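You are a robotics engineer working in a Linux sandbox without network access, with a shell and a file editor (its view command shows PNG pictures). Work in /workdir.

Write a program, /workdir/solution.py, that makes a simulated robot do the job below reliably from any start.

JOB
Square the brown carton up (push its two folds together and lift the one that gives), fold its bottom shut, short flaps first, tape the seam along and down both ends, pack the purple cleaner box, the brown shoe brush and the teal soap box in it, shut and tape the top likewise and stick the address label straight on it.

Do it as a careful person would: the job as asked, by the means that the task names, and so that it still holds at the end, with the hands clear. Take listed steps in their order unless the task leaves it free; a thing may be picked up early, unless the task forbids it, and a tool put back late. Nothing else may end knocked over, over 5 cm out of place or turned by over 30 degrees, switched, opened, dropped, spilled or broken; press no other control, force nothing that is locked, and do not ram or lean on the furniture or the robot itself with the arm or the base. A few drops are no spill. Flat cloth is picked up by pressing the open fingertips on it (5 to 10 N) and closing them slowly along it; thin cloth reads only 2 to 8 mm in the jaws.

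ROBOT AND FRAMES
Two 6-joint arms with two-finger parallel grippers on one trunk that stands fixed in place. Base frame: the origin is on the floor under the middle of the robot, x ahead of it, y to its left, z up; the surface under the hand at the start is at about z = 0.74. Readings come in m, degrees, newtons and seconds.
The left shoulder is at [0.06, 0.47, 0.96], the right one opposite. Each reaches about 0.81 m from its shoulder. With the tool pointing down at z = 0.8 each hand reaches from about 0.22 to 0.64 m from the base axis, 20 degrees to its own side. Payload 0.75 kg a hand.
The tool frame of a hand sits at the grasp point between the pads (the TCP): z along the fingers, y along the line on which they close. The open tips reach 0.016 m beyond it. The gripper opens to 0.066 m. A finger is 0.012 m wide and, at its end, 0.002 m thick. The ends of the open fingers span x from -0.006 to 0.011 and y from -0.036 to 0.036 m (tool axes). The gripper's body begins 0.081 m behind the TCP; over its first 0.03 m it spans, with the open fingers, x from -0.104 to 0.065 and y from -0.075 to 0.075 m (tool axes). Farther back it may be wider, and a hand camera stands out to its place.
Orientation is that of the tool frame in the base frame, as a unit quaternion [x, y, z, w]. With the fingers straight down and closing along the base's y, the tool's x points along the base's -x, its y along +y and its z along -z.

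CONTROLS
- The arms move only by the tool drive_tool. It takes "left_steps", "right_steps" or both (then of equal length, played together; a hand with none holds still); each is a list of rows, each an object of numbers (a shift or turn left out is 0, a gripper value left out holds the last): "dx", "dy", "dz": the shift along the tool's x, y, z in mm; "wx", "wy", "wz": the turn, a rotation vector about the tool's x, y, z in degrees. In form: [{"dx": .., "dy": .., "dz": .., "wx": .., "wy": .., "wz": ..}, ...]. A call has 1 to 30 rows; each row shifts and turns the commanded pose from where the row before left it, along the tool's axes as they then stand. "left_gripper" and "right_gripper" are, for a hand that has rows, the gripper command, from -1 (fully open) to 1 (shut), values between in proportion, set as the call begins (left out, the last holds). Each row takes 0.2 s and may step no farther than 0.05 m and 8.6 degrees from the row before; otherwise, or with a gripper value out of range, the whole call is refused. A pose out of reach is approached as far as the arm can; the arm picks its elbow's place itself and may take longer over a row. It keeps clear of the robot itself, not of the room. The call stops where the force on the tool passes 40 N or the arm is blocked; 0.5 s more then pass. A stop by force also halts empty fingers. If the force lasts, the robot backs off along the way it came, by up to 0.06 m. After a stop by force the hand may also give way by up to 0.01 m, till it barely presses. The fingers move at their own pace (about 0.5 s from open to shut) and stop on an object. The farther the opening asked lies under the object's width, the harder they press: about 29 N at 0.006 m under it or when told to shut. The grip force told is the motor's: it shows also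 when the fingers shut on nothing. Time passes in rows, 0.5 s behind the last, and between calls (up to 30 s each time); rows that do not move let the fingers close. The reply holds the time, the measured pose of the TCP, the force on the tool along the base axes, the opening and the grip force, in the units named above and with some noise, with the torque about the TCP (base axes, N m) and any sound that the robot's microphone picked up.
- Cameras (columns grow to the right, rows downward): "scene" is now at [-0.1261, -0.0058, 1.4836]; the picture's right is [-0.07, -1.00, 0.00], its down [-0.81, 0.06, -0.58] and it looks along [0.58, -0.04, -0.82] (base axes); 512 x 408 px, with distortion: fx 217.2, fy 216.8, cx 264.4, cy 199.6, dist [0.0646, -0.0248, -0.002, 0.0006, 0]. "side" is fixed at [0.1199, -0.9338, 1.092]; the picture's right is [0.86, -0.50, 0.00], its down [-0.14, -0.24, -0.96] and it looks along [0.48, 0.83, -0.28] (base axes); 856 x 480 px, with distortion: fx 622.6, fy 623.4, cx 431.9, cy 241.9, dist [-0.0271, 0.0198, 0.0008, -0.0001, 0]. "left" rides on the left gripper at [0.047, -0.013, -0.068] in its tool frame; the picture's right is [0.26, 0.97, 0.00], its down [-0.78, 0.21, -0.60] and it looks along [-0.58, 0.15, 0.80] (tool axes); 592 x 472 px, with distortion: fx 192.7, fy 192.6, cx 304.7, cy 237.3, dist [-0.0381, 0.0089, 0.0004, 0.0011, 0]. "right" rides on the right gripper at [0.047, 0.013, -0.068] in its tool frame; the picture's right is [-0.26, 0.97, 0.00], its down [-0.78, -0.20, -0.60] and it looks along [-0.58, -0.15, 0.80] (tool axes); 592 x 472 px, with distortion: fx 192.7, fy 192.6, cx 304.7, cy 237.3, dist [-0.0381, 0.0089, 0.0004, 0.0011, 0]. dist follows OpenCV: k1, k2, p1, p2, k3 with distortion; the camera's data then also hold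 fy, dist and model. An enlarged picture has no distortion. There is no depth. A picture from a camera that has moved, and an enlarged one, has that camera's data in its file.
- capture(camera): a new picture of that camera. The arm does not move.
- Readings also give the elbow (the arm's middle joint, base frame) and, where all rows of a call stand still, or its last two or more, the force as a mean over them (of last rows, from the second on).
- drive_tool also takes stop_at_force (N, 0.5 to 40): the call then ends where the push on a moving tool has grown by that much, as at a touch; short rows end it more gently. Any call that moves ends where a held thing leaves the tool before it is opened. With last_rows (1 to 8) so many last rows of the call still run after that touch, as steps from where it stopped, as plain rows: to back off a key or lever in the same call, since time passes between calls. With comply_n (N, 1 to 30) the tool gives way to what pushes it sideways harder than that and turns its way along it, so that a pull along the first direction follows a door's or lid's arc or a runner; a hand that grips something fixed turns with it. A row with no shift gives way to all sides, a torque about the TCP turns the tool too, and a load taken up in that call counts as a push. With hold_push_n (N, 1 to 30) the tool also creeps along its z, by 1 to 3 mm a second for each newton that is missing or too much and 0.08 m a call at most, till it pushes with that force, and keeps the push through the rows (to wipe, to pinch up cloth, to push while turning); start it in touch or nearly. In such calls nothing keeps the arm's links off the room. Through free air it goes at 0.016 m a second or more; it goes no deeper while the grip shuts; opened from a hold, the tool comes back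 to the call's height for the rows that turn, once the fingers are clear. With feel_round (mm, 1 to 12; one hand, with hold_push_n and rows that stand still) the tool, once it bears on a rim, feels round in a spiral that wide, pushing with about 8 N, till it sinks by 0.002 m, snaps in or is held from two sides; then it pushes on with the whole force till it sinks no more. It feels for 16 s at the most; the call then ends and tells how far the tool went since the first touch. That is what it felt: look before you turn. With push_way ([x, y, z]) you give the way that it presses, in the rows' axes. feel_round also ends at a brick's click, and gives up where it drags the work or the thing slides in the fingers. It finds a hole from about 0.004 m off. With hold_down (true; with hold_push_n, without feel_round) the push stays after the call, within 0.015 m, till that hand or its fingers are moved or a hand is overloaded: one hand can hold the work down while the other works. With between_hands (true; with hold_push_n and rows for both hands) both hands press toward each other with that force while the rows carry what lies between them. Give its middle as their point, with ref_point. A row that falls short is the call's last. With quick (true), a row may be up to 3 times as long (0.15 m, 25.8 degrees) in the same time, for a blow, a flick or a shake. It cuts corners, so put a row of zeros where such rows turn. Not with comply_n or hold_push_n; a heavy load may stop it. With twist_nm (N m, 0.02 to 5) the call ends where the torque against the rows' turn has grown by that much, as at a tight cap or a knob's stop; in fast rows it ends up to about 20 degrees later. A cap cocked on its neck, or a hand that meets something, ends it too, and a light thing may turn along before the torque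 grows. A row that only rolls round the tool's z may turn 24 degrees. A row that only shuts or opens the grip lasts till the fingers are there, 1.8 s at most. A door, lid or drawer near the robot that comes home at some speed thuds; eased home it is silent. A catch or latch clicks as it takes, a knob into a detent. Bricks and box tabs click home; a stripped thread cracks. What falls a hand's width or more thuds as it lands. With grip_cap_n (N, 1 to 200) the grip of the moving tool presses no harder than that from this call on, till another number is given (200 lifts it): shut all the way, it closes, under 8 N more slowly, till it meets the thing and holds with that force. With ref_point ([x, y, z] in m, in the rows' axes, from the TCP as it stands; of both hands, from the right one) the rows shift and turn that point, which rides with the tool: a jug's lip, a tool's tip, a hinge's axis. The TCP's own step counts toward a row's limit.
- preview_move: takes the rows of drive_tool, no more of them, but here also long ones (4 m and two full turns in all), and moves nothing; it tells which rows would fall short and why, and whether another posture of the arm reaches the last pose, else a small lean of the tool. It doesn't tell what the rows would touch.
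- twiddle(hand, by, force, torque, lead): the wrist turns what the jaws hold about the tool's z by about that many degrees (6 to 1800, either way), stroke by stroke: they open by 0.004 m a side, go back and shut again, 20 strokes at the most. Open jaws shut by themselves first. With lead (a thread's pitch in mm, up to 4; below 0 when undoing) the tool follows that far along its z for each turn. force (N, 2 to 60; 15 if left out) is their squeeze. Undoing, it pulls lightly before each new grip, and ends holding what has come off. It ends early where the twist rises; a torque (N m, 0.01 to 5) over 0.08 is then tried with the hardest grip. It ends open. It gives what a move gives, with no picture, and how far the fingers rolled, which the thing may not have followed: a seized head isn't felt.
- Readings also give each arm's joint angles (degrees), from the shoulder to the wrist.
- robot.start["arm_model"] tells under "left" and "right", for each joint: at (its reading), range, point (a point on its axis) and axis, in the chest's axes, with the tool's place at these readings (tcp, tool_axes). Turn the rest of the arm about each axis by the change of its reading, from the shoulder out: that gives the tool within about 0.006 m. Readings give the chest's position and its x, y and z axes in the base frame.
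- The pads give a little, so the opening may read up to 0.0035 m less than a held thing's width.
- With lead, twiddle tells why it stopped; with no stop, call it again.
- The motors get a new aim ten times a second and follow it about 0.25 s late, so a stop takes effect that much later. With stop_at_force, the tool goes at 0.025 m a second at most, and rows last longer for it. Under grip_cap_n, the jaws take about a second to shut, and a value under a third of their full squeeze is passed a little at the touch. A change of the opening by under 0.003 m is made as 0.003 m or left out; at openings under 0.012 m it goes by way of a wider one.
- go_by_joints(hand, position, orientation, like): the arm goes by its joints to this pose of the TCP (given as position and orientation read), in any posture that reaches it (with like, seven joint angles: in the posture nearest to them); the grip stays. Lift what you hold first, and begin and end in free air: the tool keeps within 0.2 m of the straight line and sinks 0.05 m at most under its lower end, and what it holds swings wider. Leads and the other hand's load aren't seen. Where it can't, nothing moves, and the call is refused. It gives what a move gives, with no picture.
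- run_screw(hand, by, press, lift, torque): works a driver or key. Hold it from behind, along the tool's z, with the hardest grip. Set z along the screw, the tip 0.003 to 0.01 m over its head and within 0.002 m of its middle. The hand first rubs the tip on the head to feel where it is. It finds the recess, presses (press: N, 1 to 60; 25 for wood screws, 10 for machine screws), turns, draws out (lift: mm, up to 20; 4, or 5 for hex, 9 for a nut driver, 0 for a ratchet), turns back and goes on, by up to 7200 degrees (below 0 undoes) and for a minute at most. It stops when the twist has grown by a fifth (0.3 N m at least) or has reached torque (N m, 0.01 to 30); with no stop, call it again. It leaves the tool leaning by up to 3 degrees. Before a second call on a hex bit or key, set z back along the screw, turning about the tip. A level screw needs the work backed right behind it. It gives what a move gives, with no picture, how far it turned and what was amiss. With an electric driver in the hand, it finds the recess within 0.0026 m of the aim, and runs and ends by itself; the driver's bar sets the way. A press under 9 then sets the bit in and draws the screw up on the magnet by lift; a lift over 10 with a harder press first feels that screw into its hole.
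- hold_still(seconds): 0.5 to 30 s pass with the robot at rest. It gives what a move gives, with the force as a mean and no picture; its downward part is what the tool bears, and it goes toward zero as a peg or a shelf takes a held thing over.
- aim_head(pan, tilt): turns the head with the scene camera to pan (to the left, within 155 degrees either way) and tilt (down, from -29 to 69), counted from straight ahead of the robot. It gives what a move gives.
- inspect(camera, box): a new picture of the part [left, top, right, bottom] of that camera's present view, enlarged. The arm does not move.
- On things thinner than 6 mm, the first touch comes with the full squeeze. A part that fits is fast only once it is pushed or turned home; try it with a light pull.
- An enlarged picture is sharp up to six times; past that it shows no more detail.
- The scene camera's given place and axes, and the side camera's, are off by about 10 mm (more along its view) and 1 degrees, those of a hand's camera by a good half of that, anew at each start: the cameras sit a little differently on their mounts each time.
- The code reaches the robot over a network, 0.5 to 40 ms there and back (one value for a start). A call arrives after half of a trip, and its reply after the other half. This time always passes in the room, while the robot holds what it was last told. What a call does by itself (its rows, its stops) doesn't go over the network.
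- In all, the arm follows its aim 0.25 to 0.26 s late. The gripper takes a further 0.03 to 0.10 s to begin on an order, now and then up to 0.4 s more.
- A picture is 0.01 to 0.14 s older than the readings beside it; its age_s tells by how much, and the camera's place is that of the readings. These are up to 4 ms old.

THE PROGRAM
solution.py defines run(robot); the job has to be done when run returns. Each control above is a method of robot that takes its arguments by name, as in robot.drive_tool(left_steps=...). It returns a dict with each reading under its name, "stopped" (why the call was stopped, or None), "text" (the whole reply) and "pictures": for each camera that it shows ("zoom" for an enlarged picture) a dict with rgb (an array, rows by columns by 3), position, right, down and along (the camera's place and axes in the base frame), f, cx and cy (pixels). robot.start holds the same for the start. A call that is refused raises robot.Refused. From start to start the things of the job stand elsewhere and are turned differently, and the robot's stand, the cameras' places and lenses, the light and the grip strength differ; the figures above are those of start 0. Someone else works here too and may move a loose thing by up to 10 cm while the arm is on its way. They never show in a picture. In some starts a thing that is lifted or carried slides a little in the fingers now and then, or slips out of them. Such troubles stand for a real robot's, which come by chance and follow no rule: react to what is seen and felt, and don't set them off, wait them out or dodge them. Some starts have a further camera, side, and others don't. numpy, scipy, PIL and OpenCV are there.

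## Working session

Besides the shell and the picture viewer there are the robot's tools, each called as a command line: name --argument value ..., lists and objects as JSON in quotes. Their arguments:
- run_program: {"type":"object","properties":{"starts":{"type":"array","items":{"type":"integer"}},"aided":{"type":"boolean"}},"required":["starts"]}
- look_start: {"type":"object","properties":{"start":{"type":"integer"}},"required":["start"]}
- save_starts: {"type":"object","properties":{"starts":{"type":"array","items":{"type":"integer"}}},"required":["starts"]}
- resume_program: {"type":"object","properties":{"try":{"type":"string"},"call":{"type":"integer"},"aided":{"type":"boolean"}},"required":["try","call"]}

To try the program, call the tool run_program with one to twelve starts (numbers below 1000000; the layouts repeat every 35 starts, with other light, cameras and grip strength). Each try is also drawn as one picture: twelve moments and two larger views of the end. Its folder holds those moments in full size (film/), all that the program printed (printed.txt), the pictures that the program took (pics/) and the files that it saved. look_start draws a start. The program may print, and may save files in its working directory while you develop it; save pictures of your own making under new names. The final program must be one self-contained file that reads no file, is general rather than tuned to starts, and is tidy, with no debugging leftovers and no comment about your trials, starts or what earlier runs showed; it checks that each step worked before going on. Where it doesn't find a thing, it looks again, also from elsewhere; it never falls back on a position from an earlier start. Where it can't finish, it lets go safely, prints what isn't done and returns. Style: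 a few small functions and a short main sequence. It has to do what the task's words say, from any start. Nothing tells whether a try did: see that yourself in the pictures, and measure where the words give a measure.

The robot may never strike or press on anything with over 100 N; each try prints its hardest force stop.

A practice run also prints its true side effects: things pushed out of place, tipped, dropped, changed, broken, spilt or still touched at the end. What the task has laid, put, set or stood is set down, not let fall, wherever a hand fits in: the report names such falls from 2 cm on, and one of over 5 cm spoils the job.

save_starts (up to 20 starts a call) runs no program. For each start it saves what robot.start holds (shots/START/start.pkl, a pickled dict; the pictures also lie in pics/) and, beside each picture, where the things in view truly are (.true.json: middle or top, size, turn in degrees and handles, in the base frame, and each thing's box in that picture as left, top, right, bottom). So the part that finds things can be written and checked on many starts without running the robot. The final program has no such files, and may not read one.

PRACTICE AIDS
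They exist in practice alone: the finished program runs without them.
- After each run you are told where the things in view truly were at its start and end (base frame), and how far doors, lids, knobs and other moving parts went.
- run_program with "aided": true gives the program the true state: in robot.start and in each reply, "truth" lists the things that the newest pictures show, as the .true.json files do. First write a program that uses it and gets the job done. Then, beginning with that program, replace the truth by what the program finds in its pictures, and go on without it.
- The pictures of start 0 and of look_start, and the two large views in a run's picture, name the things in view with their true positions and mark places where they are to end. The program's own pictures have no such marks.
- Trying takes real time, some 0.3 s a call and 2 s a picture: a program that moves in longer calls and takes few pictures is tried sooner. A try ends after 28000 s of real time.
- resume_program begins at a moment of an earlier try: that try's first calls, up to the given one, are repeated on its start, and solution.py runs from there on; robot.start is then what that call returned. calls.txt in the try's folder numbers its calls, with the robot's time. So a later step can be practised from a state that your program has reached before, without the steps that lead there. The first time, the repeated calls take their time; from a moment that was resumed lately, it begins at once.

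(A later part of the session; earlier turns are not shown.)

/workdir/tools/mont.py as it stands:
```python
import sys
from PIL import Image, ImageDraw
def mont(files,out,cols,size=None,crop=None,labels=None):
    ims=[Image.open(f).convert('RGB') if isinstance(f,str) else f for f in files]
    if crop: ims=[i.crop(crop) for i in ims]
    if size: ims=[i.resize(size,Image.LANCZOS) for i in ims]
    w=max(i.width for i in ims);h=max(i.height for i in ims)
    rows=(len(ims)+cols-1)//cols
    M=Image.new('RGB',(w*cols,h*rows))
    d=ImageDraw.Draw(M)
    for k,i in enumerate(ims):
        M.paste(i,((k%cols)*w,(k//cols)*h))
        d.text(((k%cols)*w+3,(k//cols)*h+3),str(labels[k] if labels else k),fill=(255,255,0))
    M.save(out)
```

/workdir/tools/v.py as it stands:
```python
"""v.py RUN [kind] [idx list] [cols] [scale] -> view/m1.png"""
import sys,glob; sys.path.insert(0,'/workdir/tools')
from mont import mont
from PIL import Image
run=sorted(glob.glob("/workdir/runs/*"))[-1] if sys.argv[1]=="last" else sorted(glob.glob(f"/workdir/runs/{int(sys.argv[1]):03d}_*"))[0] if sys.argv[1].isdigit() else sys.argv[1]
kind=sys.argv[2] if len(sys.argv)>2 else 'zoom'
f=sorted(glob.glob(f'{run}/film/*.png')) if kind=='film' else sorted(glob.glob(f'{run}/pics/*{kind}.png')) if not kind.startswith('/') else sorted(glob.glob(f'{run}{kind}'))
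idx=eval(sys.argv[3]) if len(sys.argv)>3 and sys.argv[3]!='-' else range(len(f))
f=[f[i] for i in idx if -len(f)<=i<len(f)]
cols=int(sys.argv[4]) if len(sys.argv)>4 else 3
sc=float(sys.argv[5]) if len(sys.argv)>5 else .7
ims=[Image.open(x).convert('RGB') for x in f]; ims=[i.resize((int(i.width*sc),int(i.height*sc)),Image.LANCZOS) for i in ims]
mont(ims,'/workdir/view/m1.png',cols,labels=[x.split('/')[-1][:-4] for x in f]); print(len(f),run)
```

resume_program --try "026_start5" --call 63 --aided true

```text
start 5: the program ran to its end; ended at 110 s after 13 calls; force stops 0; side effects: none; picture: runs/028_start5/film.png
truly, at the start (base frame, m): brown carton middle [0.474, -0.001, 0.742], turned -88.0 degrees; purple cleaner box middle [0.288, 0.168, 0.761], turned -93.0 degrees; brown carton inside top [0.434, -0.002, 0.818], turned -88.0 degrees; brown shoe brush middle [0.436, 0.203, 0.756], turned -80.0 degrees; teal soap box middle [0.297, 0.042, 0.754], turned -168.0 degrees; address label middle [0.595, 0.175, 0.815], turned -94.0 degrees; brown carton front bottom flap middle [0.39, -0.003, 0.742], turned to 0.0 degrees (shut 90.0, open 0.0); brown carton back bottom flap middle [0.394, -0.153, 0.751], turned to 0.0 degrees (shut 90.0, open 0.0); brown carton left bottom flap middle [0.393, 0.032, 0.748], turned to 0.0 degrees (shut 90.0, open 0.0); brown carton left wall middle [0.473, 0.034, 0.748], turned to 2.0 degrees (shut 90.0, open 0.0); brown carton back wall middle [0.478, -0.151, 0.751], turned to 178.0 degrees (shut 90.0, open 0.0); label feeder middle [0.633, 0.172, 0.777], turned -94.0 degrees; brown carton left top flap middle [0.553, 0.036, 0.748], turned to 0.0 degrees (shut 90.0, open 0.0); brown carton front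 top flap middle [0.557, 0.001, 0.742], turned to 0.0 degrees (shut 90.0, open 0.0); brown carton back top flap middle [0.561, -0.149, 0.751], turned to 0.0 degrees (shut 90.0, open 0.0); folded teal t-shirt middle [0.428, 0.513, 0.771], turned -89.0 degrees
truly, at the end (base frame, m): brown carton middle [0.393, 0.077, 0.742], turned -94.0 degrees; purple cleaner box middle [0.309, 0.352, 0.761], turned 179.0 degrees; brown carton inside top [0.354, 0.08, 0.818], turned -94.0 degrees; brown shoe brush middle [0.471, 0.37, 0.756], turned 1.0 degrees; teal soap box middle [0.568, 0.348, 0.754], turned -179.0 degrees; address label middle [0.595, 0.175, 0.815], turned -94.0 degrees; brown carton left wall middle [0.399, 0.15, 0.809], turned to 59.3 degrees (shut 90.0, open 0.0); brown carton left bottom flap middle [0.319, 0.156, 0.809], turned to -0.0 degrees (shut 90.0, open 0.0); brown carton right wall middle [0.382, -0.073, 0.807], turned to 59.3 degrees (shut 90.0, open 0.0); brown carton left top flap middle [0.478, 0.144, 0.809], turned to 0.0 degrees (shut 90.0, open 0.0); brown carton right top flap middle [0.462, -0.079, 0.807], turned to 0.3 degrees (shut 90.0, open 0.0); brown carton right bottom flap middle [0.303, -0.067, 0.807], turned to 0.2 degrees (shut 90.0, open 0.0); brown carton back wall middle [0.388, 0.0, 0.874], turned to 120.7 degrees (shut 90.0, open 0.0); brown carton back top flap middle [0.471, -0.006, 0.874], turned to 0.1 degrees (shut 90.0, open 0.0); brown carton back bottom flap middle [0.304, 0.007, 0.874], turned to 0.0 degrees (shut 90.0, open 0.0); brown carton front bottom flap middle [0.31, 0.083, 0.742], turned to 0.2 degrees (shut 90.0, open 0.0)
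truly, parts that move: brown carton front bottom flap turns from 90 (shut) to 0 (open) degrees: 0 at the start, 0 to 0.2 on the way, 0.2 at the end; brown carton back bottom flap turns from 90 (shut) to 0 (open) degrees: 0 at the start, 0 to 0 on the way, 0 at the end; brown carton left bottom flap turns from 90 (shut) to 0 (open) degrees: 0 at the start, 0 to 0 on the way, -0 at the end; brown carton left wall turns from 90 (shut) to 0 (open) degrees: 2 at the start, 2 to 92.6 on the way, 59.3 at the end; brown carton back wall turns from 90 (shut) to 0 (open) degrees: 178 at the start, 87.4 to 178 on the way, 120.7 at the end; brown carton left top flap turns from 90 (shut) to 0 (open) degrees: 0 at the start, 0 to 0 on the way, 0 at the end; brown carton front top flap turns from 90 (shut) to 0 (open) degrees: 0 at the start, 0 to 0.5 on the way, 0.5 at the end; brown carton back top flap turns from 90 (shut) to 0 (open) degrees: 0 at the start, 0 to 0.1 on the way, 0.1 at the end
state from /workdir/runs/026_start5/rig.pkl
[91.4s] start c [0.381 0.003 0.819] u [-0.173 -0.985 -0.002] v [ 0.985 -0.173  0.001] th 92.6 | bb0 bt0 lb-0 lt0 rb0 rt0
[100.9s] squeezed l [0.399 0.132 0.821] e[ 3  4 -4] F[-6 10  6] w0.0658 r [ 0.354 -0.122  0.82 ] e[ 1 -4 -4] F[ -5 -13   7] w0.0661
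[104.3s] mid l [0.392 0.127 0.907] e[ 1  1 -2] F[-11   5   1] w0.0658 r [ 0.369 -0.124  0.907] e[ 0 -1 -2] F[-11  -5   3] w0.0661
[104.3s] mid c [0.382 0.024 0.817] u [-0.039 -0.999 -0.001] v [ 0.999 -0.039 -0.   ] th 76.4 | bb0 bt0 fb0 ft0 lb-0 lt0 rb0 rt0
[108.0s] down l [0.39  0.13  0.866] e[ 4  5 -3] F[3 5 5] w0.0658 r [ 0.386 -0.13   0.865] e[ 1 -5 -3] F[-2 -7  7] w0.0661
[110.0s] rolled c [0.391 0.039 0.808] u [-0.073 -0.997 -0.001] v [ 0.997 -0.073  0.   ] th 59.3 | bb0 bt0 fb0 lb-0 lt0 rb0 rt0
```

```bash
cd /workdir && python3 tools/v.py last zoom "[-2,-1]" 2 0.9
```

```text
2 /workdir/runs/028_start5
```

View /workdir/view/m1.png

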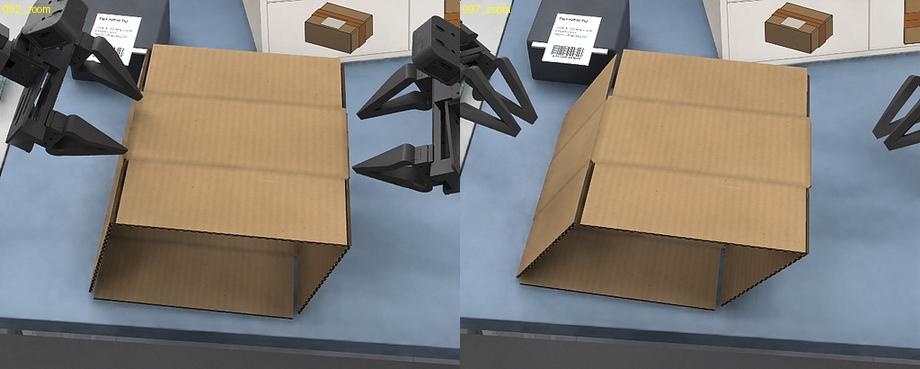

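```bash
cd /workdir; ls; wc -l *.py tools/*.py
```

```text
__pycache__
exp1.py
exp2.py
exp_gun.py
lib0.py
lib1.py
pics
runs
shots
solution.py
start0
tools
view
   50 exp1.py
   59 exp2.py
   29 exp_gun.py
  143 lib0.py
  110 lib1.py
    7 solution.py
   19 tools/fric.py
   27 tools/fric2.py
   35 tools/fric3.py
   35 tools/fric4.py
   28 tools/layouts.py
   14 tools/mont.py
   11 tools/summ.py
   15 tools/topv.py
   13 tools/v.py
  595 total
```

```bash
cd /workdir; cat lib0.py lib1.py
```

```text
import numpy as np, math, time, cv2
from scipy.spatial.transform import Rotation as Rot
np.set_printoptions(precision=3,suppress=True,linewidth=200)
A=lambda *v: np.array(v,float)
def rv(v): return Rot.from_rotvec(np.radians(v)).as_matrix()
def lg(R): return Rot.from_matrix(R).as_rotvec(degrees=True)
def Rz(a): return rv([0,0,a])
def Ry(a): return rv([0,a,0])
def Rx(a): return rv([a,0,0])
def unit(v): v=np.array(v,float); return v/np.linalg.norm(v)
DOWN=np.diag([-1.,1,-1])
UP=A(0,0,1)
def frame(z,y=None,x=None):
    z=unit(z)
    if y is not None: x=unit(np.cross(y,z))
    else: x=unit(x-np.dot(x,z)*z)
    return np.column_stack([x,np.cross(z,x),z])
def pose(r,h): return np.array(r[h+'_position']), Rot.from_quat(r[h+'_orientation']).as_matrix()
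SH={'left':A(.06,.47,.96),'right':A(.06,-.47,.96)}
L1,L2,L3,OFF=.3059,.3,.2,11.31
LIM=np.array([[-175,175],[-104,70],[2,178],[-175,175],[-105,126],[-175,175]])
def fk(h,q):
    s=1 if h=='right' else -1
    R1=Rz(s*q[0]); e=SH[h]+R1@Ry(q[1]+OFF)@A(0,0,L1)
    R3=R1@Ry(q[1]+q[2]); w=e+R3@A(0,0,L2)
    R=R3@Rz(s*q[3])@Ry(q[4])@Rz(s*q[5])
    return w+R[:,2]*L3,R,e,w
def ik(h,p,R,flip=False):
    s=1 if h=='right' else -1
    d=p-R[:,2]*L3-SH[h]; D=np.linalg.norm(d)
    if D>L1+L2-1e-4: return None
    a=math.degrees(math.atan2(d[1],d[0])); el=math.degrees(math.atan2(math.hypot(d[0],d[1]),d[2]))
    b=math.degrees(math.acos((L1*L1+D*D-L2*L2)/(2*L1*D))); c=180-math.degrees(math.acos((L1*L1+L2*L2-D*D)/(2*L1*L2)))
    q2=el-b-OFF; q3=c+OFF
    M=(Rz(a)@Ry(q2+q3)).T@R
    q5=math.degrees(math.acos(np.clip(M[2,2],-1,1))); q4=math.degrees(math.atan2(M[1,2],M[0,2])); q6=math.degrees(math.atan2(M[2,1],-M[2,0]))
    if flip: q5=-q5; q4+=180; q6+=180
    wr=lambda x:(x+180)%360-180
    return A(s*a,q2,q3,s*wr(q4),q5,s*wr(q6))
def near(h,p,R,q0):
    best=None
    for fl in (False,True):
        q=ik(h,p,R,fl)
        if q is None: return None
        for j in (3,5): q[j]=q0[j]+(q[j]-q0[j]+180)%360-180
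        if best is None or np.abs(q-q0).sum()<np.abs(best-q0).sum(): best=q
    return best
def margin(q): return -99 if q is None else float(np.minimum(q-LIM[:,0],LIM[:,1]-q).min())
def proj(c,P):
    P=np.asarray(P,float); d=P-c['position']; z=d@c['along']; x=d@c['right']/z; y=d@c['down']/z
    if c.get('dist') is not None:
        k1,k2,p1,p2,k3=c['dist']; r=x*x+y*y; g=1+k1*r+k2*r*r+k3*r**3
        x,y=x*g+2*p1*x*y+p2*(r+2*x*x),y*g+p1*(r+2*y*y)+2*p2*x*y
    return np.stack([c['cx']+c['f']*x,c['cy']+c.get('fy',c['f'])*y],-1)
def rays(c,uv):
    uv=np.asarray(uv,float).reshape(-1,2)
    K=np.array([[c['f'],0,c['cx']],[0,c.get('fy',c['f']),c['cy']],[0,0,1]])
    n=cv2.undistortPoints(uv[:,None],K,np.array(c['dist'],float) if c.get('dist') is not None else None)[:,0]
    return n[:,:1]*c['right']+n[:,1:]*c['down']+np.array(c['along'])
def onz(c,uv,z):
    d=rays(c,uv); return c['position']+d*((z-c['position'][2])/d[:,2:])
def load(path):
    import json
    c={k:(np.array(v) if isinstance(v,list) else v) for k,v in json.load(open(path[:-4]+'.json')).items()}
    c['rgb']=cv2.imread(path)[:,:,::-1].copy(); return c
class Halt(Exception): pass
class Rig:
    strict=True; watch=['brown carton']
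    def __init__(s,robot,cmd=None):
        s.robot=robot; s.r=robot.start; s.cmd={}; s.cams=dict(robot.start.get('pictures',{})); s.t0=time.time()
        if 'left_position' not in s.r: s.r=robot.hold_still(seconds=.5)
        for h in SH: s.cmd[h]=pose(s.r,h)
        if cmd: s.cmd.update(cmd)
    def q(s,h): return np.delete(np.array(s.r[h+'_joint angles']),2)
    def at(s,h): return pose(s.r,h)
    def go(s,left=None,right=None,mm=35,deg=8,lg_=None,rg=None,wait=0,**kw):
        W={h:(w if isinstance(w,list) else [w]) for h,w in (('left',left),('right',right)) if w is not None}
        for h,g in (('left',lg_),('right',rg)):
            if g is not None and h not in W: W[h]=[s.cmd[h]]
        N=max(len(w) for w in W.values()); rows={h:[] for h in W}; after={h:[] for h in W}; cur=dict(s.cmd)
        for k in range(N):
            n=1; D={}
            for h,w in W.items():
                p2,R2=w[min(k,len(w)-1)]; p,R=cur[h]; R2=R if R2 is None else R2
                D[h]=(np.array(p2)-p,lg(R.T@R2)); n=max(n,math.ceil(np.linalg.norm(D[h][0])*1000/mm-1e-6),math.ceil(np.linalg.norm(D[h][1])/deg-1e-6))
            for i in range(n):
                for h,(d,w) in D.items():
                    p,R=cur[h]; rows[h].append(dict(zip(('dx','dy','dz','wx','wy','wz'),map(float,[*(R.T@d*1000/n),*(w/n)]))))
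                    cur[h]=(p+d/n,R@rv(w/n)); after[h].append(cur[h])
        for h in W:
            q=s.q(h)
            for k,(p,R) in enumerate(after[h]):
                q=near(h,p,R,q)
                if margin(q)<1: raise Halt(f'IK {h} row {k}/{len(after[h])} {q} {p}')
        for h in W: rows[h]+=[{}]*wait; after[h]+=[cur[h]]*wait
        n=len(next(iter(rows.values())))
        for i in range(0,n,30):
            a={h+'_steps':v[i:i+30] for h,v in rows.items()}
            if lg_ is not None: a['left_gripper']=lg_
            if rg is not None: a['right_gripper']=rg
            s.r=s.robot.drive_tool(**a,**kw)
            for h in W: s.cmd[h]=after[h][min(i+30,n)-1]
            extra=[l for l in s.r['text'].split('\n') if not l.startswith(('time_s','left_','right_','chest','head','left joints','right joints','stops so far','stopped in'))]
            if extra: print('   !',extra)
            if 'out of reach' in s.r['text']: raise Halt('reach')
            if s.r['stopped']:
                print('   STOP',s.r['stopped'])
                for h in W: s.cmd[h]=s.at(h)
                if 'stop_at_force' not in kw and s.strict: raise Halt(s.r['stopped'])
                return False
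        return True
    def jump(s,h,p,R,like=None):
        kw={} if like is None else {'like':[float(x) for x in (*like[:2],0,*like[2:])]}
        s.r=s.robot.go_by_joints(hand=h,position=[float(x) for x in p],orientation=[float(x) for x in Rot.from_matrix(R).as_quat()],**kw); s.cmd[h]=(np.array(p),R)
    def settle(s,h,p,R,n=2,tol=.0015):
        for i in range(n):
            pm,Rm=s.at(h)
            if np.linalg.norm(pm-p)<tol: break
            s.go(**{h:(s.cmd[h][0]+p-pm,R@Rm.T@s.cmd[h][1])})
    def show(s,tag=''):
        print(f"[{s.r['time_s']}s/{time.time()-s.t0:.0f}] {tag}",*[f"{h[0]} {s.at(h)[0]} e{np.round((s.at(h)[0]-s.cmd[h][0])*1000).astype(int)} F{np.round(s.r[h+'_contact_force']).astype(int)} w{s.r[h+'_gripper_width']}" for h in SH])
    def snap(s,cam):
        r=s.robot.capture(camera=cam); s.cams[cam]=r['pictures'][cam]; s.truth=r.get('truth'); return s.cams[cam]
    def zoom(s,cam,P,size):
        if cam not in s.cams or cam in SH: s.snap(cam)
        c=s.cams[cam]; H,W=c['rgb'].shape[:2]; u,v=proj(c,P); w=min(W/2,size*c['f']/((np.array(P)-c['position'])@c['along'])); hh=w*H/W
        u=np.clip(u,w,W-w); v=np.clip(v,hh,H-hh)
        r=s.robot.inspect(camera=cam,box=[int(u-w),int(v-hh),int(u+w),int(v+hh)]); s.truth=r.get('truth'); return r['pictures']['zoom']
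    def head(s,pan,tilt): s.r=s.robot.aim_head(pan=pan,tilt=tilt); s.cams.pop('scene',None)
    def state(s,tag=''):
        T={t['name']:t for t in (s.truth or [])}
        print('   ',tag,'; '.join(f"{n[13:].replace(' flap','').replace('bottom','b').replace('top','t')} {t['now']:.0f}" for n,t in sorted(T.items()) if 'now' in t))
        for n,t in T.items():
            if n in s.watch or n not in KNOWN and 'now' not in t: print('       ',n,{k:v for k,v in t.items() if k in('centre','top','yaw','tilt','handles') or n not in KNOWN})
        return T
KNOWN=['brown carton','brown carton inside','red tape gun','purple cleaner box','brown shoe brush','teal soap box','address label','label feeder','folded teal t-shirt']

def tip(P,R): return (np.array(P)-R[:,2]*.016,R)
def guard(f):
    def run(robot):
        try: f(robot)
        except Halt as e: print('HALT',e)
    return run
from lib0 import *
import lib0
Z=.74
PLAY=A(.22,.75,.56,.31,.36,.3)
import pickle,glob
def sind(a): return math.sin(math.radians(a))
def cosd(a): return math.cos(math.radians(a))
def gap(w): return float(np.clip(1-2*w/.066,-1,1))
def down(jaw): return Rz(jaw-90)@DOWN
def blend(a,b,t): return a[0]+(b[0]-a[0])*t,a[1]@rv(lg(a[1].T@b[1])*t)
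def count(a,b,mm,deg): return max(1,math.ceil(np.linalg.norm(b[0]-a[0])*1000/mm-1e-6),math.ceil(np.linalg.norm(lg(a[1].T@b[1]))/deg-1e-6))
class Rig(lib0.Rig):
    holding=False
    def __init__(s,robot):
        super().__init__(robot); s.goal={}; s.qg={}; s.way={}; s.bias={}
        for h in SH: s.rebase(h)
        s.hist=[]; s.mem={}
        if s.r['time_s']>0:
            for f in sorted(glob.glob('/workdir/runs/*/rig.pkl'))[::-1]:
                H=[x for x in pickle.load(open(f,'rb')) if x[0]<=s.r['time_s']]
                if H and s.r['time_s']-H[-1][0]<8 and np.allclose(H[-1][1],s.r['left_position'],atol=.002) and np.allclose(H[-1][2],s.r['right_position'],atol=.002):
                    s.cmd,s.goal,s.qg,s.way,s.bias,s.mem=pickle.loads(H[-1][3]); print('state from',f); break
    def qm(s,h): return near(h,*s.at(h),s.q(h)) if ik(h,*s.at(h)) is not None else s.q(h)
    def rebase(s,h):
        s.goal[h]=s.at(h); s.qg[h]=s.qm(h); s.way[h]=np.zeros(6); s.bias[h]=np.zeros(6); s.cmd[h]=s.aim(h,s.qg[h],s.way[h])
    def jump(s,h,p,R,like=None):
        super().jump(h,p,R,like); s.goal[h]=s.cmd[h]; s.qg[h]=near(h,p,R,s.q(h)); s.bias[h]=np.zeros(6); s.way[h]=np.zeros(6); s.keep()
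    def aim(s,h,q,way):
        upper,fore=sind(q[1]+OFF),sind(q[1]+q[2]); tool=fore*cosd(q[4])+cosd(q[1]+q[2])*cosd(q[3])*sind(q[4])
        sag=A(0,1.17*upper+.68*fore+.16*tool,.32*fore+.13*tool,0,0,0)
        return fk(h,q+(PLAY+A(0,.39*abs(sag[1]),0,0,0,0))*way+s.bias[h]-sag)[:2]
    def keep(s):
        s.hist.append((s.r['time_s'],s.r['left_position'],s.r['right_position'],pickle.dumps((s.cmd,s.goal,s.qg,s.way,s.bias,s.mem)))); pickle.dump(s.hist,open('rig.pkl','wb'))
    def send(s,aims,grips={},wait=0,**kw):
        rows={h:[] for h in aims}; after={h:[] for h in aims}; cur=dict(s.cmd)
        for k in range(len(next(iter(aims.values())))):
            n=max(count(cur[h],aims[h][k],49,8.5) for h in aims)
            for h in aims:
                a=cur[h]
                for i in range(n):
                    p,R=cur[h]; cur[h]=blend(a,aims[h][k],(i+1)/n); after[h].append(cur[h])
                    rows[h].append(dict(zip(('dx','dy','dz','wx','wy','wz'),map(float,[*(R.T@(cur[h][0]-p)*1000),*lg(R.T@cur[h][1])]))))
        for h in aims: rows[h]+=[{}]*wait; after[h]+=[cur[h]]*wait
        n=len(next(iter(rows.values())))
        for i in range(0,n,30):
            s.r=s.robot.drive_tool(**{h+'_steps':v[i:i+30] for h,v in rows.items()},**{h+'_gripper':v for h,v in grips.items()},**kw)
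            for h in aims: s.cmd[h]=after[h][min(i+30,n)-1]
            extra=[l for l in s.r['text'].split('\n') if not l.startswith(('time_s','left_','right_','chest','head','left joints','right joints','stops so far','stopped in'))]
            if extra: print('   !',extra)
            if s.r['stopped'] and 'left the tool' in s.r['stopped'] and not s.holding:
                import re
                k=i+int(re.search(r'row (\d+)',s.r['stopped']).group(1))-1; print('   (let go)',k)
                for h in aims: s.cmd[h]=s.aim(h,s.qm(h),np.zeros(6))
                return s.send({h:after[h][k:] for h in aims},grips,**kw)
            if s.r['stopped'] or 'out of reach' in s.r['text']:
                print('   STOP',s.r['stopped'])
                for h in aims: s.rebase(h)
                s.keep()
                if 'stop_at_force' not in kw and s.strict: raise Halt(s.r['stopped'])
                return False
        s.keep(); return True
    def go(s,left=None,right=None,mm=40,deg=7.5,lg_=None,rg=None,wait=0,settle=0,**kw):
        W={h:(w if isinstance(w,list) else [w]) for h,w in (('left',left),('right',right)) if w is not None}
        grips={h:v for h,v in(('left',lg_),('right',rg)) if v is not None}
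        if not W: return s.send({h:[s.cmd[h]] for h in grips},grips,wait,**kw)
        for h in grips: W.setdefault(h,[s.goal[h]])
        aims={h:[] for h in W}; goal=dict(s.goal); qg=dict(s.qg); way=dict(s.way)
        for k in range(max(len(w) for w in W.values())):
            to={h:w[min(k,len(w)-1)] for h,w in W.items()}; to={h:(np.array(p),goal[h][1] if R is None else R) for h,(p,R) in to.items()}
            n=max(count(goal[h],to[h],mm,deg) for h in W)
            for i in range(n):
                q={h:near(h,*blend(goal[h],to[h],(i+1)/n),qg[h]) for h in W}
                for h in W:
                    if margin(q[h])<1.5: raise Halt(f'IK {h} way {k} row {i}/{n} {q[h]} {to[h][0]}')
                    d=q[h]-qg[h]; way[h]=np.where(np.abs(d)>.02,np.sign(d),way[h])
                if k==0 and i==0 and mm<=20 and any(np.abs((way[h]-s.way[h])*PLAY)[:3].max()>.8 for h in W):
                    for h in W: aims[h].append(s.aim(h,qg[h],way[h]))
                for h in W: qg[h]=q[h]; aims[h].append(s.aim(h,q[h],way[h]))
            goal.update(to)
        s.goal,s.qg,s.way=goal,qg,way
        ok=s.send(aims,grips,wait,**kw)
        for i in range(settle):
            if not ok or not s.settle(list(W)): break
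        return ok
    def swing(s,left=None,right=None,flip=False,**kw):
        W={}
        for h,w in(('left',left),('right',right)):
            if w is not None:
                q=ik(h,*w,flip)
                if margin(q)<2: raise Halt(f'swing {h} {q}')
                if (s.qg[h][4]<0)!=flip: s.jump(h,*w,like=q)
                W[h]=q
        n=max(1,math.ceil(max(np.abs(q-s.qg[h]).max() for h,q in W.items())/7))
        return s.go(**{h:[fk(h,s.qg[h]+(q-s.qg[h])*(i+1)/n)[:2] for i in range(n)] for h,q in W.items()},mm=45,deg=8.2,**kw)
    def settle(s,hands,tol=.0015):
        aims={}
        for h in hands:
            if np.linalg.norm(s.at(h)[0]-s.goal[h][0])<tol: continue
            e=s.qg[h]-s.qm(h); s.bias[h]=np.clip(s.bias[h]+e,-3,3); s.way[h]=np.where(np.abs(e)>.1,np.sign(e),s.way[h])
            aims[h]=[s.aim(h,s.qg[h],s.way[h])]
        if aims: s.send(aims)
        return bool(aims)
    def show(s,tag=''):
        print(f"[{s.r['time_s']}s] {tag}",*[f"{h[0]} {s.at(h)[0]} e{np.round((s.at(h)[0]-s.goal[h][0])*1000).astype(int)} F{np.round(s.r[h+'_contact_force']).astype(int)} w{s.r[h+'_gripper_width']}" for h in SH])
def truth(g,cam='scene'):
    g.snap(cam); return {t['name']:t for t in g.truth}
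def look(g,tag,P=A(.38,0,.8),size=.3):
    g.show(tag); g.zoom('scene',P,size); return g.state()
def carton(T):
    t=T['brown carton']; return A(*t['centre']),t['yaw']
```

```bash
cd /workdir; cat exp2.py exp1.py exp_gun.py solution.py; cat tools/v.py
```

```text
from lib1 import *
def square(g,c,yaw,top=125):
    u=Rz(yaw)@A(1,0,0); v=np.cross(UP,u); o=A(c[0],c[1],Z)
    def W(s,t,a,h,w):
        R=frame(-s*u*sind(t)-UP*cosd(t),x=-v); return tip(o+u*a+UP*h+s*R[:,1]*w,R)
    L=lambda t,a,h:W(-1,t,a,h+zl,0); Rr=lambda a,h:W(1,35,a,h+zr,.033); zl=zr=0
    g.go(left=L(40,-.125,.03),right=Rr(.275,.03),lg_=1,rg=-1)
    g.go(left=L(40,-.125,.006),right=Rr(.275,.006),mm=10); g.go(left=L(40,-.125,-.002),right=Rr(.275,-.002),mm=3); g.show('touch')
    zl,zr=g.at('left')[0][2]-L(40,0,0)[0][2],g.at('right')[0][2]-Rr(0,0)[0][2]; print(zl,zr)
    def C(th):
        pre=np.interp(th,[0,15,40,70],[.010,.010,.006,.002]); r=.15-np.interp(th,[15,60],[0,.004])
        return Rr(.11+r*cosd(th)-pre,.004+r*sind(th))
    g.go(left=L(40,-.12,.002),right=Rr(.27,.0095),mm=10); g.show('hover')
    g.go(left=L(40,-.104,.002),right=C(2),mm=6); look(g,'push')
    g.go(right=[C(t) for t in(7,12,18)],mm=8); look(g,'18')
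    g.go(right=[C(t) for t in(25,32,40,50,60)],left=[L(40,-.106,.002),L(40,-.109,.002),L(42,-.112,.003),L(45,-.114,.004)],mm=15); look(g,'60')
    g.go(right=[C(t) for t in(70,80,90)],left=[L(50,-.114,.01),L(56,-.114,.02),L(62,-.114,.03)],mm=15); look(g,'90')
    g.go(right=[C(t) for t in(100,)],left=L(62,-.12,.03),mm=15); look(g,'100')
    g.go(left=L(62,-.2,.05))
    g.go(right=[C(t) for t in np.linspace(108,top,3)],mm=15); look(g,'top')
    p,R=g.goal['right']
    g.go(right=[(p+UP*.04+u*.06,R),(p+UP*.08+u*.17,R)],mm=15); look(g,'off')
    g.r=g.robot.hold_still(seconds=5); look(g,'later')
def cpose(T):
    th=[t['now'] if 'left' in n or 'right' in n else 180-t['now'] for n,t in T.items() if n.endswith(' wall')]; th=th[0] if th else 90
    e=A(cosd(th),0,sind(th)); n=A(-sind(th),0,cosd(th)); V=A(0,1,0)
    mid={'front':-.075*e-A(0,0,.002),'back':.075*e+A(0,0,.002),'left':A(-.11,0,0)+.002*n,'right':A(.11,0,0)-.002*n}
    P=[];Q=[]
    for k,m in mid.items():
        w=T.get('brown carton' if k=='front' else f'brown carton {k} wall')
        if w: P.append(m); Q.append(w['centre'])
        for f,s in(('top',1),('bottom',-1)):
            t=T.get(f'brown carton {k} {f} flap')
            if t: P.append(m+V*s*(.046 if k in('front','back') else .042)); Q.append(t['pivot'])
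    P,Q=np.array(P),np.array(Q); R=Rot.align_vectors(Q-Q.mean(0),P-P.mean(0))[0].as_matrix(); c=Q.mean(0)-R@P.mean(0)
    return c,R,th
def where(g,tag='',P=A(.38,0,.82),size=.25):
    g.zoom('scene',P,size); T={t['name']:t for t in g.truth}; c,M,th=cpose(T)
    print(f"[{g.r['time_s']}s]",tag,'c',c,'u',M[:,0],'v',M[:,1],'th',th,'|',' '.join(f"{n[13]}{n.split()[3][0]}{t['now']:.0f}" for n,t in sorted(T.items()) if n.endswith(' flap')))
    for n,t in T.items():
        if n not in KNOWN and 'now' not in t and ('tape' in n or 'carton' in n): print('      ',t)
    g.T=T; return c,M,th
def squeeze(c,u,phi,half,t=55):
    fwd=np.cross(UP,u); n=fwd*cosd(phi)-UP*sind(phi)
    return {h:tip(c+s*u*half,frame(-s*u*sind(t)+n*cosd(t),x=s*u)) for h,s in(('left',-1),('right',1))}
def roll(g,c,u,h1,to,phis=(38,128),u2=A(0,-1,0),pre=.006):
    u=unit([u[0],u[1],0]); half=.114+.004
    def path(L): return {h:[x[h] for x in L] for h in SH}
    g.swing(**squeeze(c+UP*.07,u,phis[0],half+.06),flip=True,lg_=-1,rg=-1); g.go(**squeeze(c,u,phis[0],half+.025),settle=1)
    g.go(**squeeze(c,u,phis[0],half-pre),mm=8); g.show('squeezed')
    end=A(*to,Z+h1); L=[]
    for k in np.linspace(0,1,7):
        p=c+(end-c)*k; p[2]=Z+.16
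        L.append(squeeze(p,unit(u+(u2-u)*k),phis[0]+(phis[1]-phis[0])*k,half-pre))
    L.append(squeeze(end+UP*.01,u2,phis[1],half-pre))
    g.go(**path(L[:4]),mm=25); g.show('mid'); where(g,'mid')
    g.go(**path(L[4:]),mm=25)
    g.go(**squeeze(end,u2,phis[1],half-pre),mm=8); g.show('down')
    g.go(**path([squeeze(end,u2,phis[1],half+.02),squeeze(end+UP*.04,u2,phis[1],half+.06)]),mm=15)
from lib0 import *
Z=.74
def truth(g,cam='scene'):
    g.snap(cam); return {t['name']:t for t in g.truth}
def down(yaw_jaw): return Rz(yaw_jaw-90)@DOWN
def best(g,h,p,Rs):
    q0=g.q(h); return max(Rs,key=lambda R:(margin(near(h,p,R,q0))>3,-np.linalg.norm(lg(g.cmd[h][1].T@R))))
def gap(w): return float(np.clip(1-2*w/.066,-1,1))
def reach(g,n=2,**W):
    for i in range(n):
        m={h:g.at(h) for h in W}
        if all(np.linalg.norm(m[h][0]-W[h][0])<.002 for h in W): break
        g.go(**{h:(g.cmd[h][0]+W[h][0]-m[h][0],W[h][1]@m[h][1].T@g.cmd[h][1]) for h in W})
def park(g,t,xy,yaw):
    c=A(*t['centre']); p=A(c[0],c[1],.764); R=best(g,'left',p,[down(t['yaw']+90),down(t['yaw']-90)])
    g.go(left=[(p+UP*.09,R),(p+UP*.05,R)],lg_=gap(t['size'][1]+.018)); reach(g,left=(p+UP*.05,R))
    g.go(left=(g.cmd['left'][0]-UP*.05,None),mm=20); reach(g,left=(p,R)); g.show('at')
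    g.go(lg_=1,wait=3); g.show('grip')
    R2=best(g,'left',A(*xy,.764),[Rz(yaw-t['yaw'])@R,Rz(yaw+180-t['yaw'])@R])
    g.go(left=[(p+UP*.09,R),(A(*xy,.85),R2),(A(*xy,.78),R2)]); reach(g,left=(A(*xy,.764),R2)); g.show('put')
    g.go(lg_=gap(t['size'][1]+.018),wait=2); g.go(left=(A(*xy,.86),R2))
def carton(T):
    t=T['brown carton']; return A(*t['centre']),t['yaw']
def look(g,tag,P=A(.38,0,.8),size=.3):
    g.show(tag); g.zoom('scene',P,size); return g.state()
def square(g,c,yaw,top=125):
    u=Rz(yaw)@A(1,0,0); v=np.cross(UP,u); o=A(c[0],c[1],Z)
    def L(t,a,h):
        z=u*math.sin(math.radians(t))-UP*math.cos(math.radians(t)); return tip(o+u*a+UP*h,frame(z,y=v))
    def Rr(t,a,h,w=.036):
        z=-u*math.sin(math.radians(t))-UP*math.cos(math.radians(t)); R=frame(z,x=-v)
        return tip(o+u*a+UP*h+R[:,1]*w/2,R)
    def C(th,pre=.012):
        t=np.interp(th,[0,50],[22,45]); s=.036*math.tan(math.radians(t))*min(1,th/30); r=.15-pre
        return Rr(t,.11+r*math.cos(math.radians(th))-s*math.sin(math.radians(t)),.003+r*math.sin(math.radians(th))-s*math.cos(math.radians(t)))
    g.go(left=L(25,-.125,.04),right=Rr(22,.275,.04),lg_=-1,rg=gap(.036))
    g.go(left=L(25,-.125,.003),right=Rr(22,.275,.003),mm=20); reach(g,left=L(25,-.125,.003),right=Rr(22,.275,.003))
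    bl=g.cmd['left'][0]-L(25,-.125,.003)[0]; br=g.cmd['right'][0]-Rr(22,.275,.003)[0]; print(bl,br)
    B=lambda w,b:(w[0]+b,w[1])
    look(g,'ready')
    g.go(left=B(L(25,-.107,.003),bl),right=B(C(0),br),mm=6); look(g,'push')
    g.go(right=[C(t) for t in(6,12,20,30)],mm=10); look(g,'30')
    g.go(right=[C(t) for t in(40,50,60)],left=L(40,-.107,.005),mm=15); look(g,'60')
    g.go(right=[C(t) for t in(70,80,90)],left=[L(48,-.107,.01),L(55,-.107,.02),L(62,-.107,.03)],mm=15); look(g,'90')
    g.go(right=[C(t) for t in(100,)],left=L(62,-.115,.03),mm=15); look(g,'100')
    g.go(left=L(62,-.2,.05))
    g.go(right=[C(t) for t in np.linspace(108,top,3)],mm=15); look(g,'top')
    p,R=g.cmd['right']
    g.go(right=[(p+UP*.04+u*.04,R),(p+UP*.08+u*.15,R)],mm=15); look(g,'off')
    g.r=g.robot.hold_still(seconds=5); look(g,'later')
from lib0 import *
ROLLER=A(.1415,-.0505,0); GRIP=A(-.05,-.0176,-.004)
def upright(gam,heading=90):
    z=Rz(heading)@A(1,0,0); t=Rz(90)@z
    a=-(UP*math.cos(math.radians(gam))+t*math.sin(math.radians(gam))); c=-z
    return np.column_stack([a,np.cross(c,a),c])
def hand(P,G,RG=DOWN,grip=GRIP): return (P+G@(grip-ROLLER),G@RG)
def gunstate(g,tag):
    T={t['name']:t for t in g.truth}
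    p,R=g.at('right')
    if 'red tape gun' in T:
        t=T['red tape gun']; c=A(*t['centre']); h=A(*t['handles'][0])
        print('   gun',tag,'centre in tool',np.round(R.T@(c-p)*1000),'handle in tool',np.round(R.T@(h-p)*1000),t['centre'],t['yaw'],t['tilt'],t['size'])
    for n,t in T.items():
        if 'tape' in n and n!='red tape gun': print(t)
def look(g,t,cam='side'):
    g.show(t); g.snap('right'); gunstate(g,t)
def inhand(g):
    t={t['name']:t for t in g.truth}['red tape gun']; p,R=g.at('right')
    c=R.T@(A(*t['centre'])-p); d=unit(c-R.T@(A(*t['handles'][0])-p))
    cc=unit(np.cross(d,A(0,1,0))); Gt=np.column_stack([d,np.cross(cc,d),cc])@Rz(-math.degrees(math.atan2(.0176,.093)))
    return c+Gt@ROLLER,Gt
def holdat(P,G,ih): R=G@ih[1].T; return (P-R@ih[0],R)
def report(g,tag):
    ih=inhand(g); p,R=g.at('right'); G=R@ih[1]
    print('   ',tag,'roller',p+R@ih[0],'a',G[:,0],'c',G[:,2],'| in tool',ih[0],'beta %.1f skew %.1f'%(math.degrees(math.atan2(ih[1][2,0],-ih[1][0,0])),math.degrees(math.asin(ih[1][1,0]))))
    for t in g.truth:
        if 'tape' in t['name'] and t['name']!='red tape gun': print(t)
    return ih
import sys
sys.path.insert(0,'/workdir')
from exp2 import *
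@guard
def run(robot):
    g=Rig(robot); c,M,th=where(g,'start')
    roll(g,c,M[:,0],.121,(.38,0)); where(g,'rolled')
"""v.py RUN [kind] [idx list] [cols] [scale] -> view/m1.png"""
import sys,glob; sys.path.insert(0,'/workdir/tools')
from mont import mont
from PIL import Image
run=sorted(glob.glob("/workdir/runs/*"))[-1] if sys.argv[1]=="last" else sorted(glob.glob(f"/workdir/runs/{int(sys.argv[1]):03d}_*"))[0] if sys.argv[1].isdigit() else sys.argv[1]
kind=sys.argv[2] if len(sys.argv)>2 else 'zoom'
f=sorted(glob.glob(f'{run}/film/*.png')) if kind=='film' else sorted(glob.glob(f'{run}/pics/*{kind}.png')) if not kind.startswith('/') else sorted(glob.glob(f'{run}{kind}'))
idx=eval(sys.argv[3]) if len(sys.argv)>3 and sys.argv[3]!='-' else range(len(f))
f=[f[i] for i in idx if -len(f)<=i<len(f)]
cols=int(sys.argv[4]) if len(sys.argv)>4 else 3
sc=float(sys.argv[5]) if len(sys.argv)>5 else .7
ims=[Image.open(x).convert('RGB') for x in f]; ims=[i.resize((int(i.width*sc),int(i.height*sc)),Image.LANCZOS) for i in ims]
mont(ims,'/workdir/view/m1.png',cols,labels=[x.split('/')[-1][:-4] for x in f]); print(len(f),run)
```

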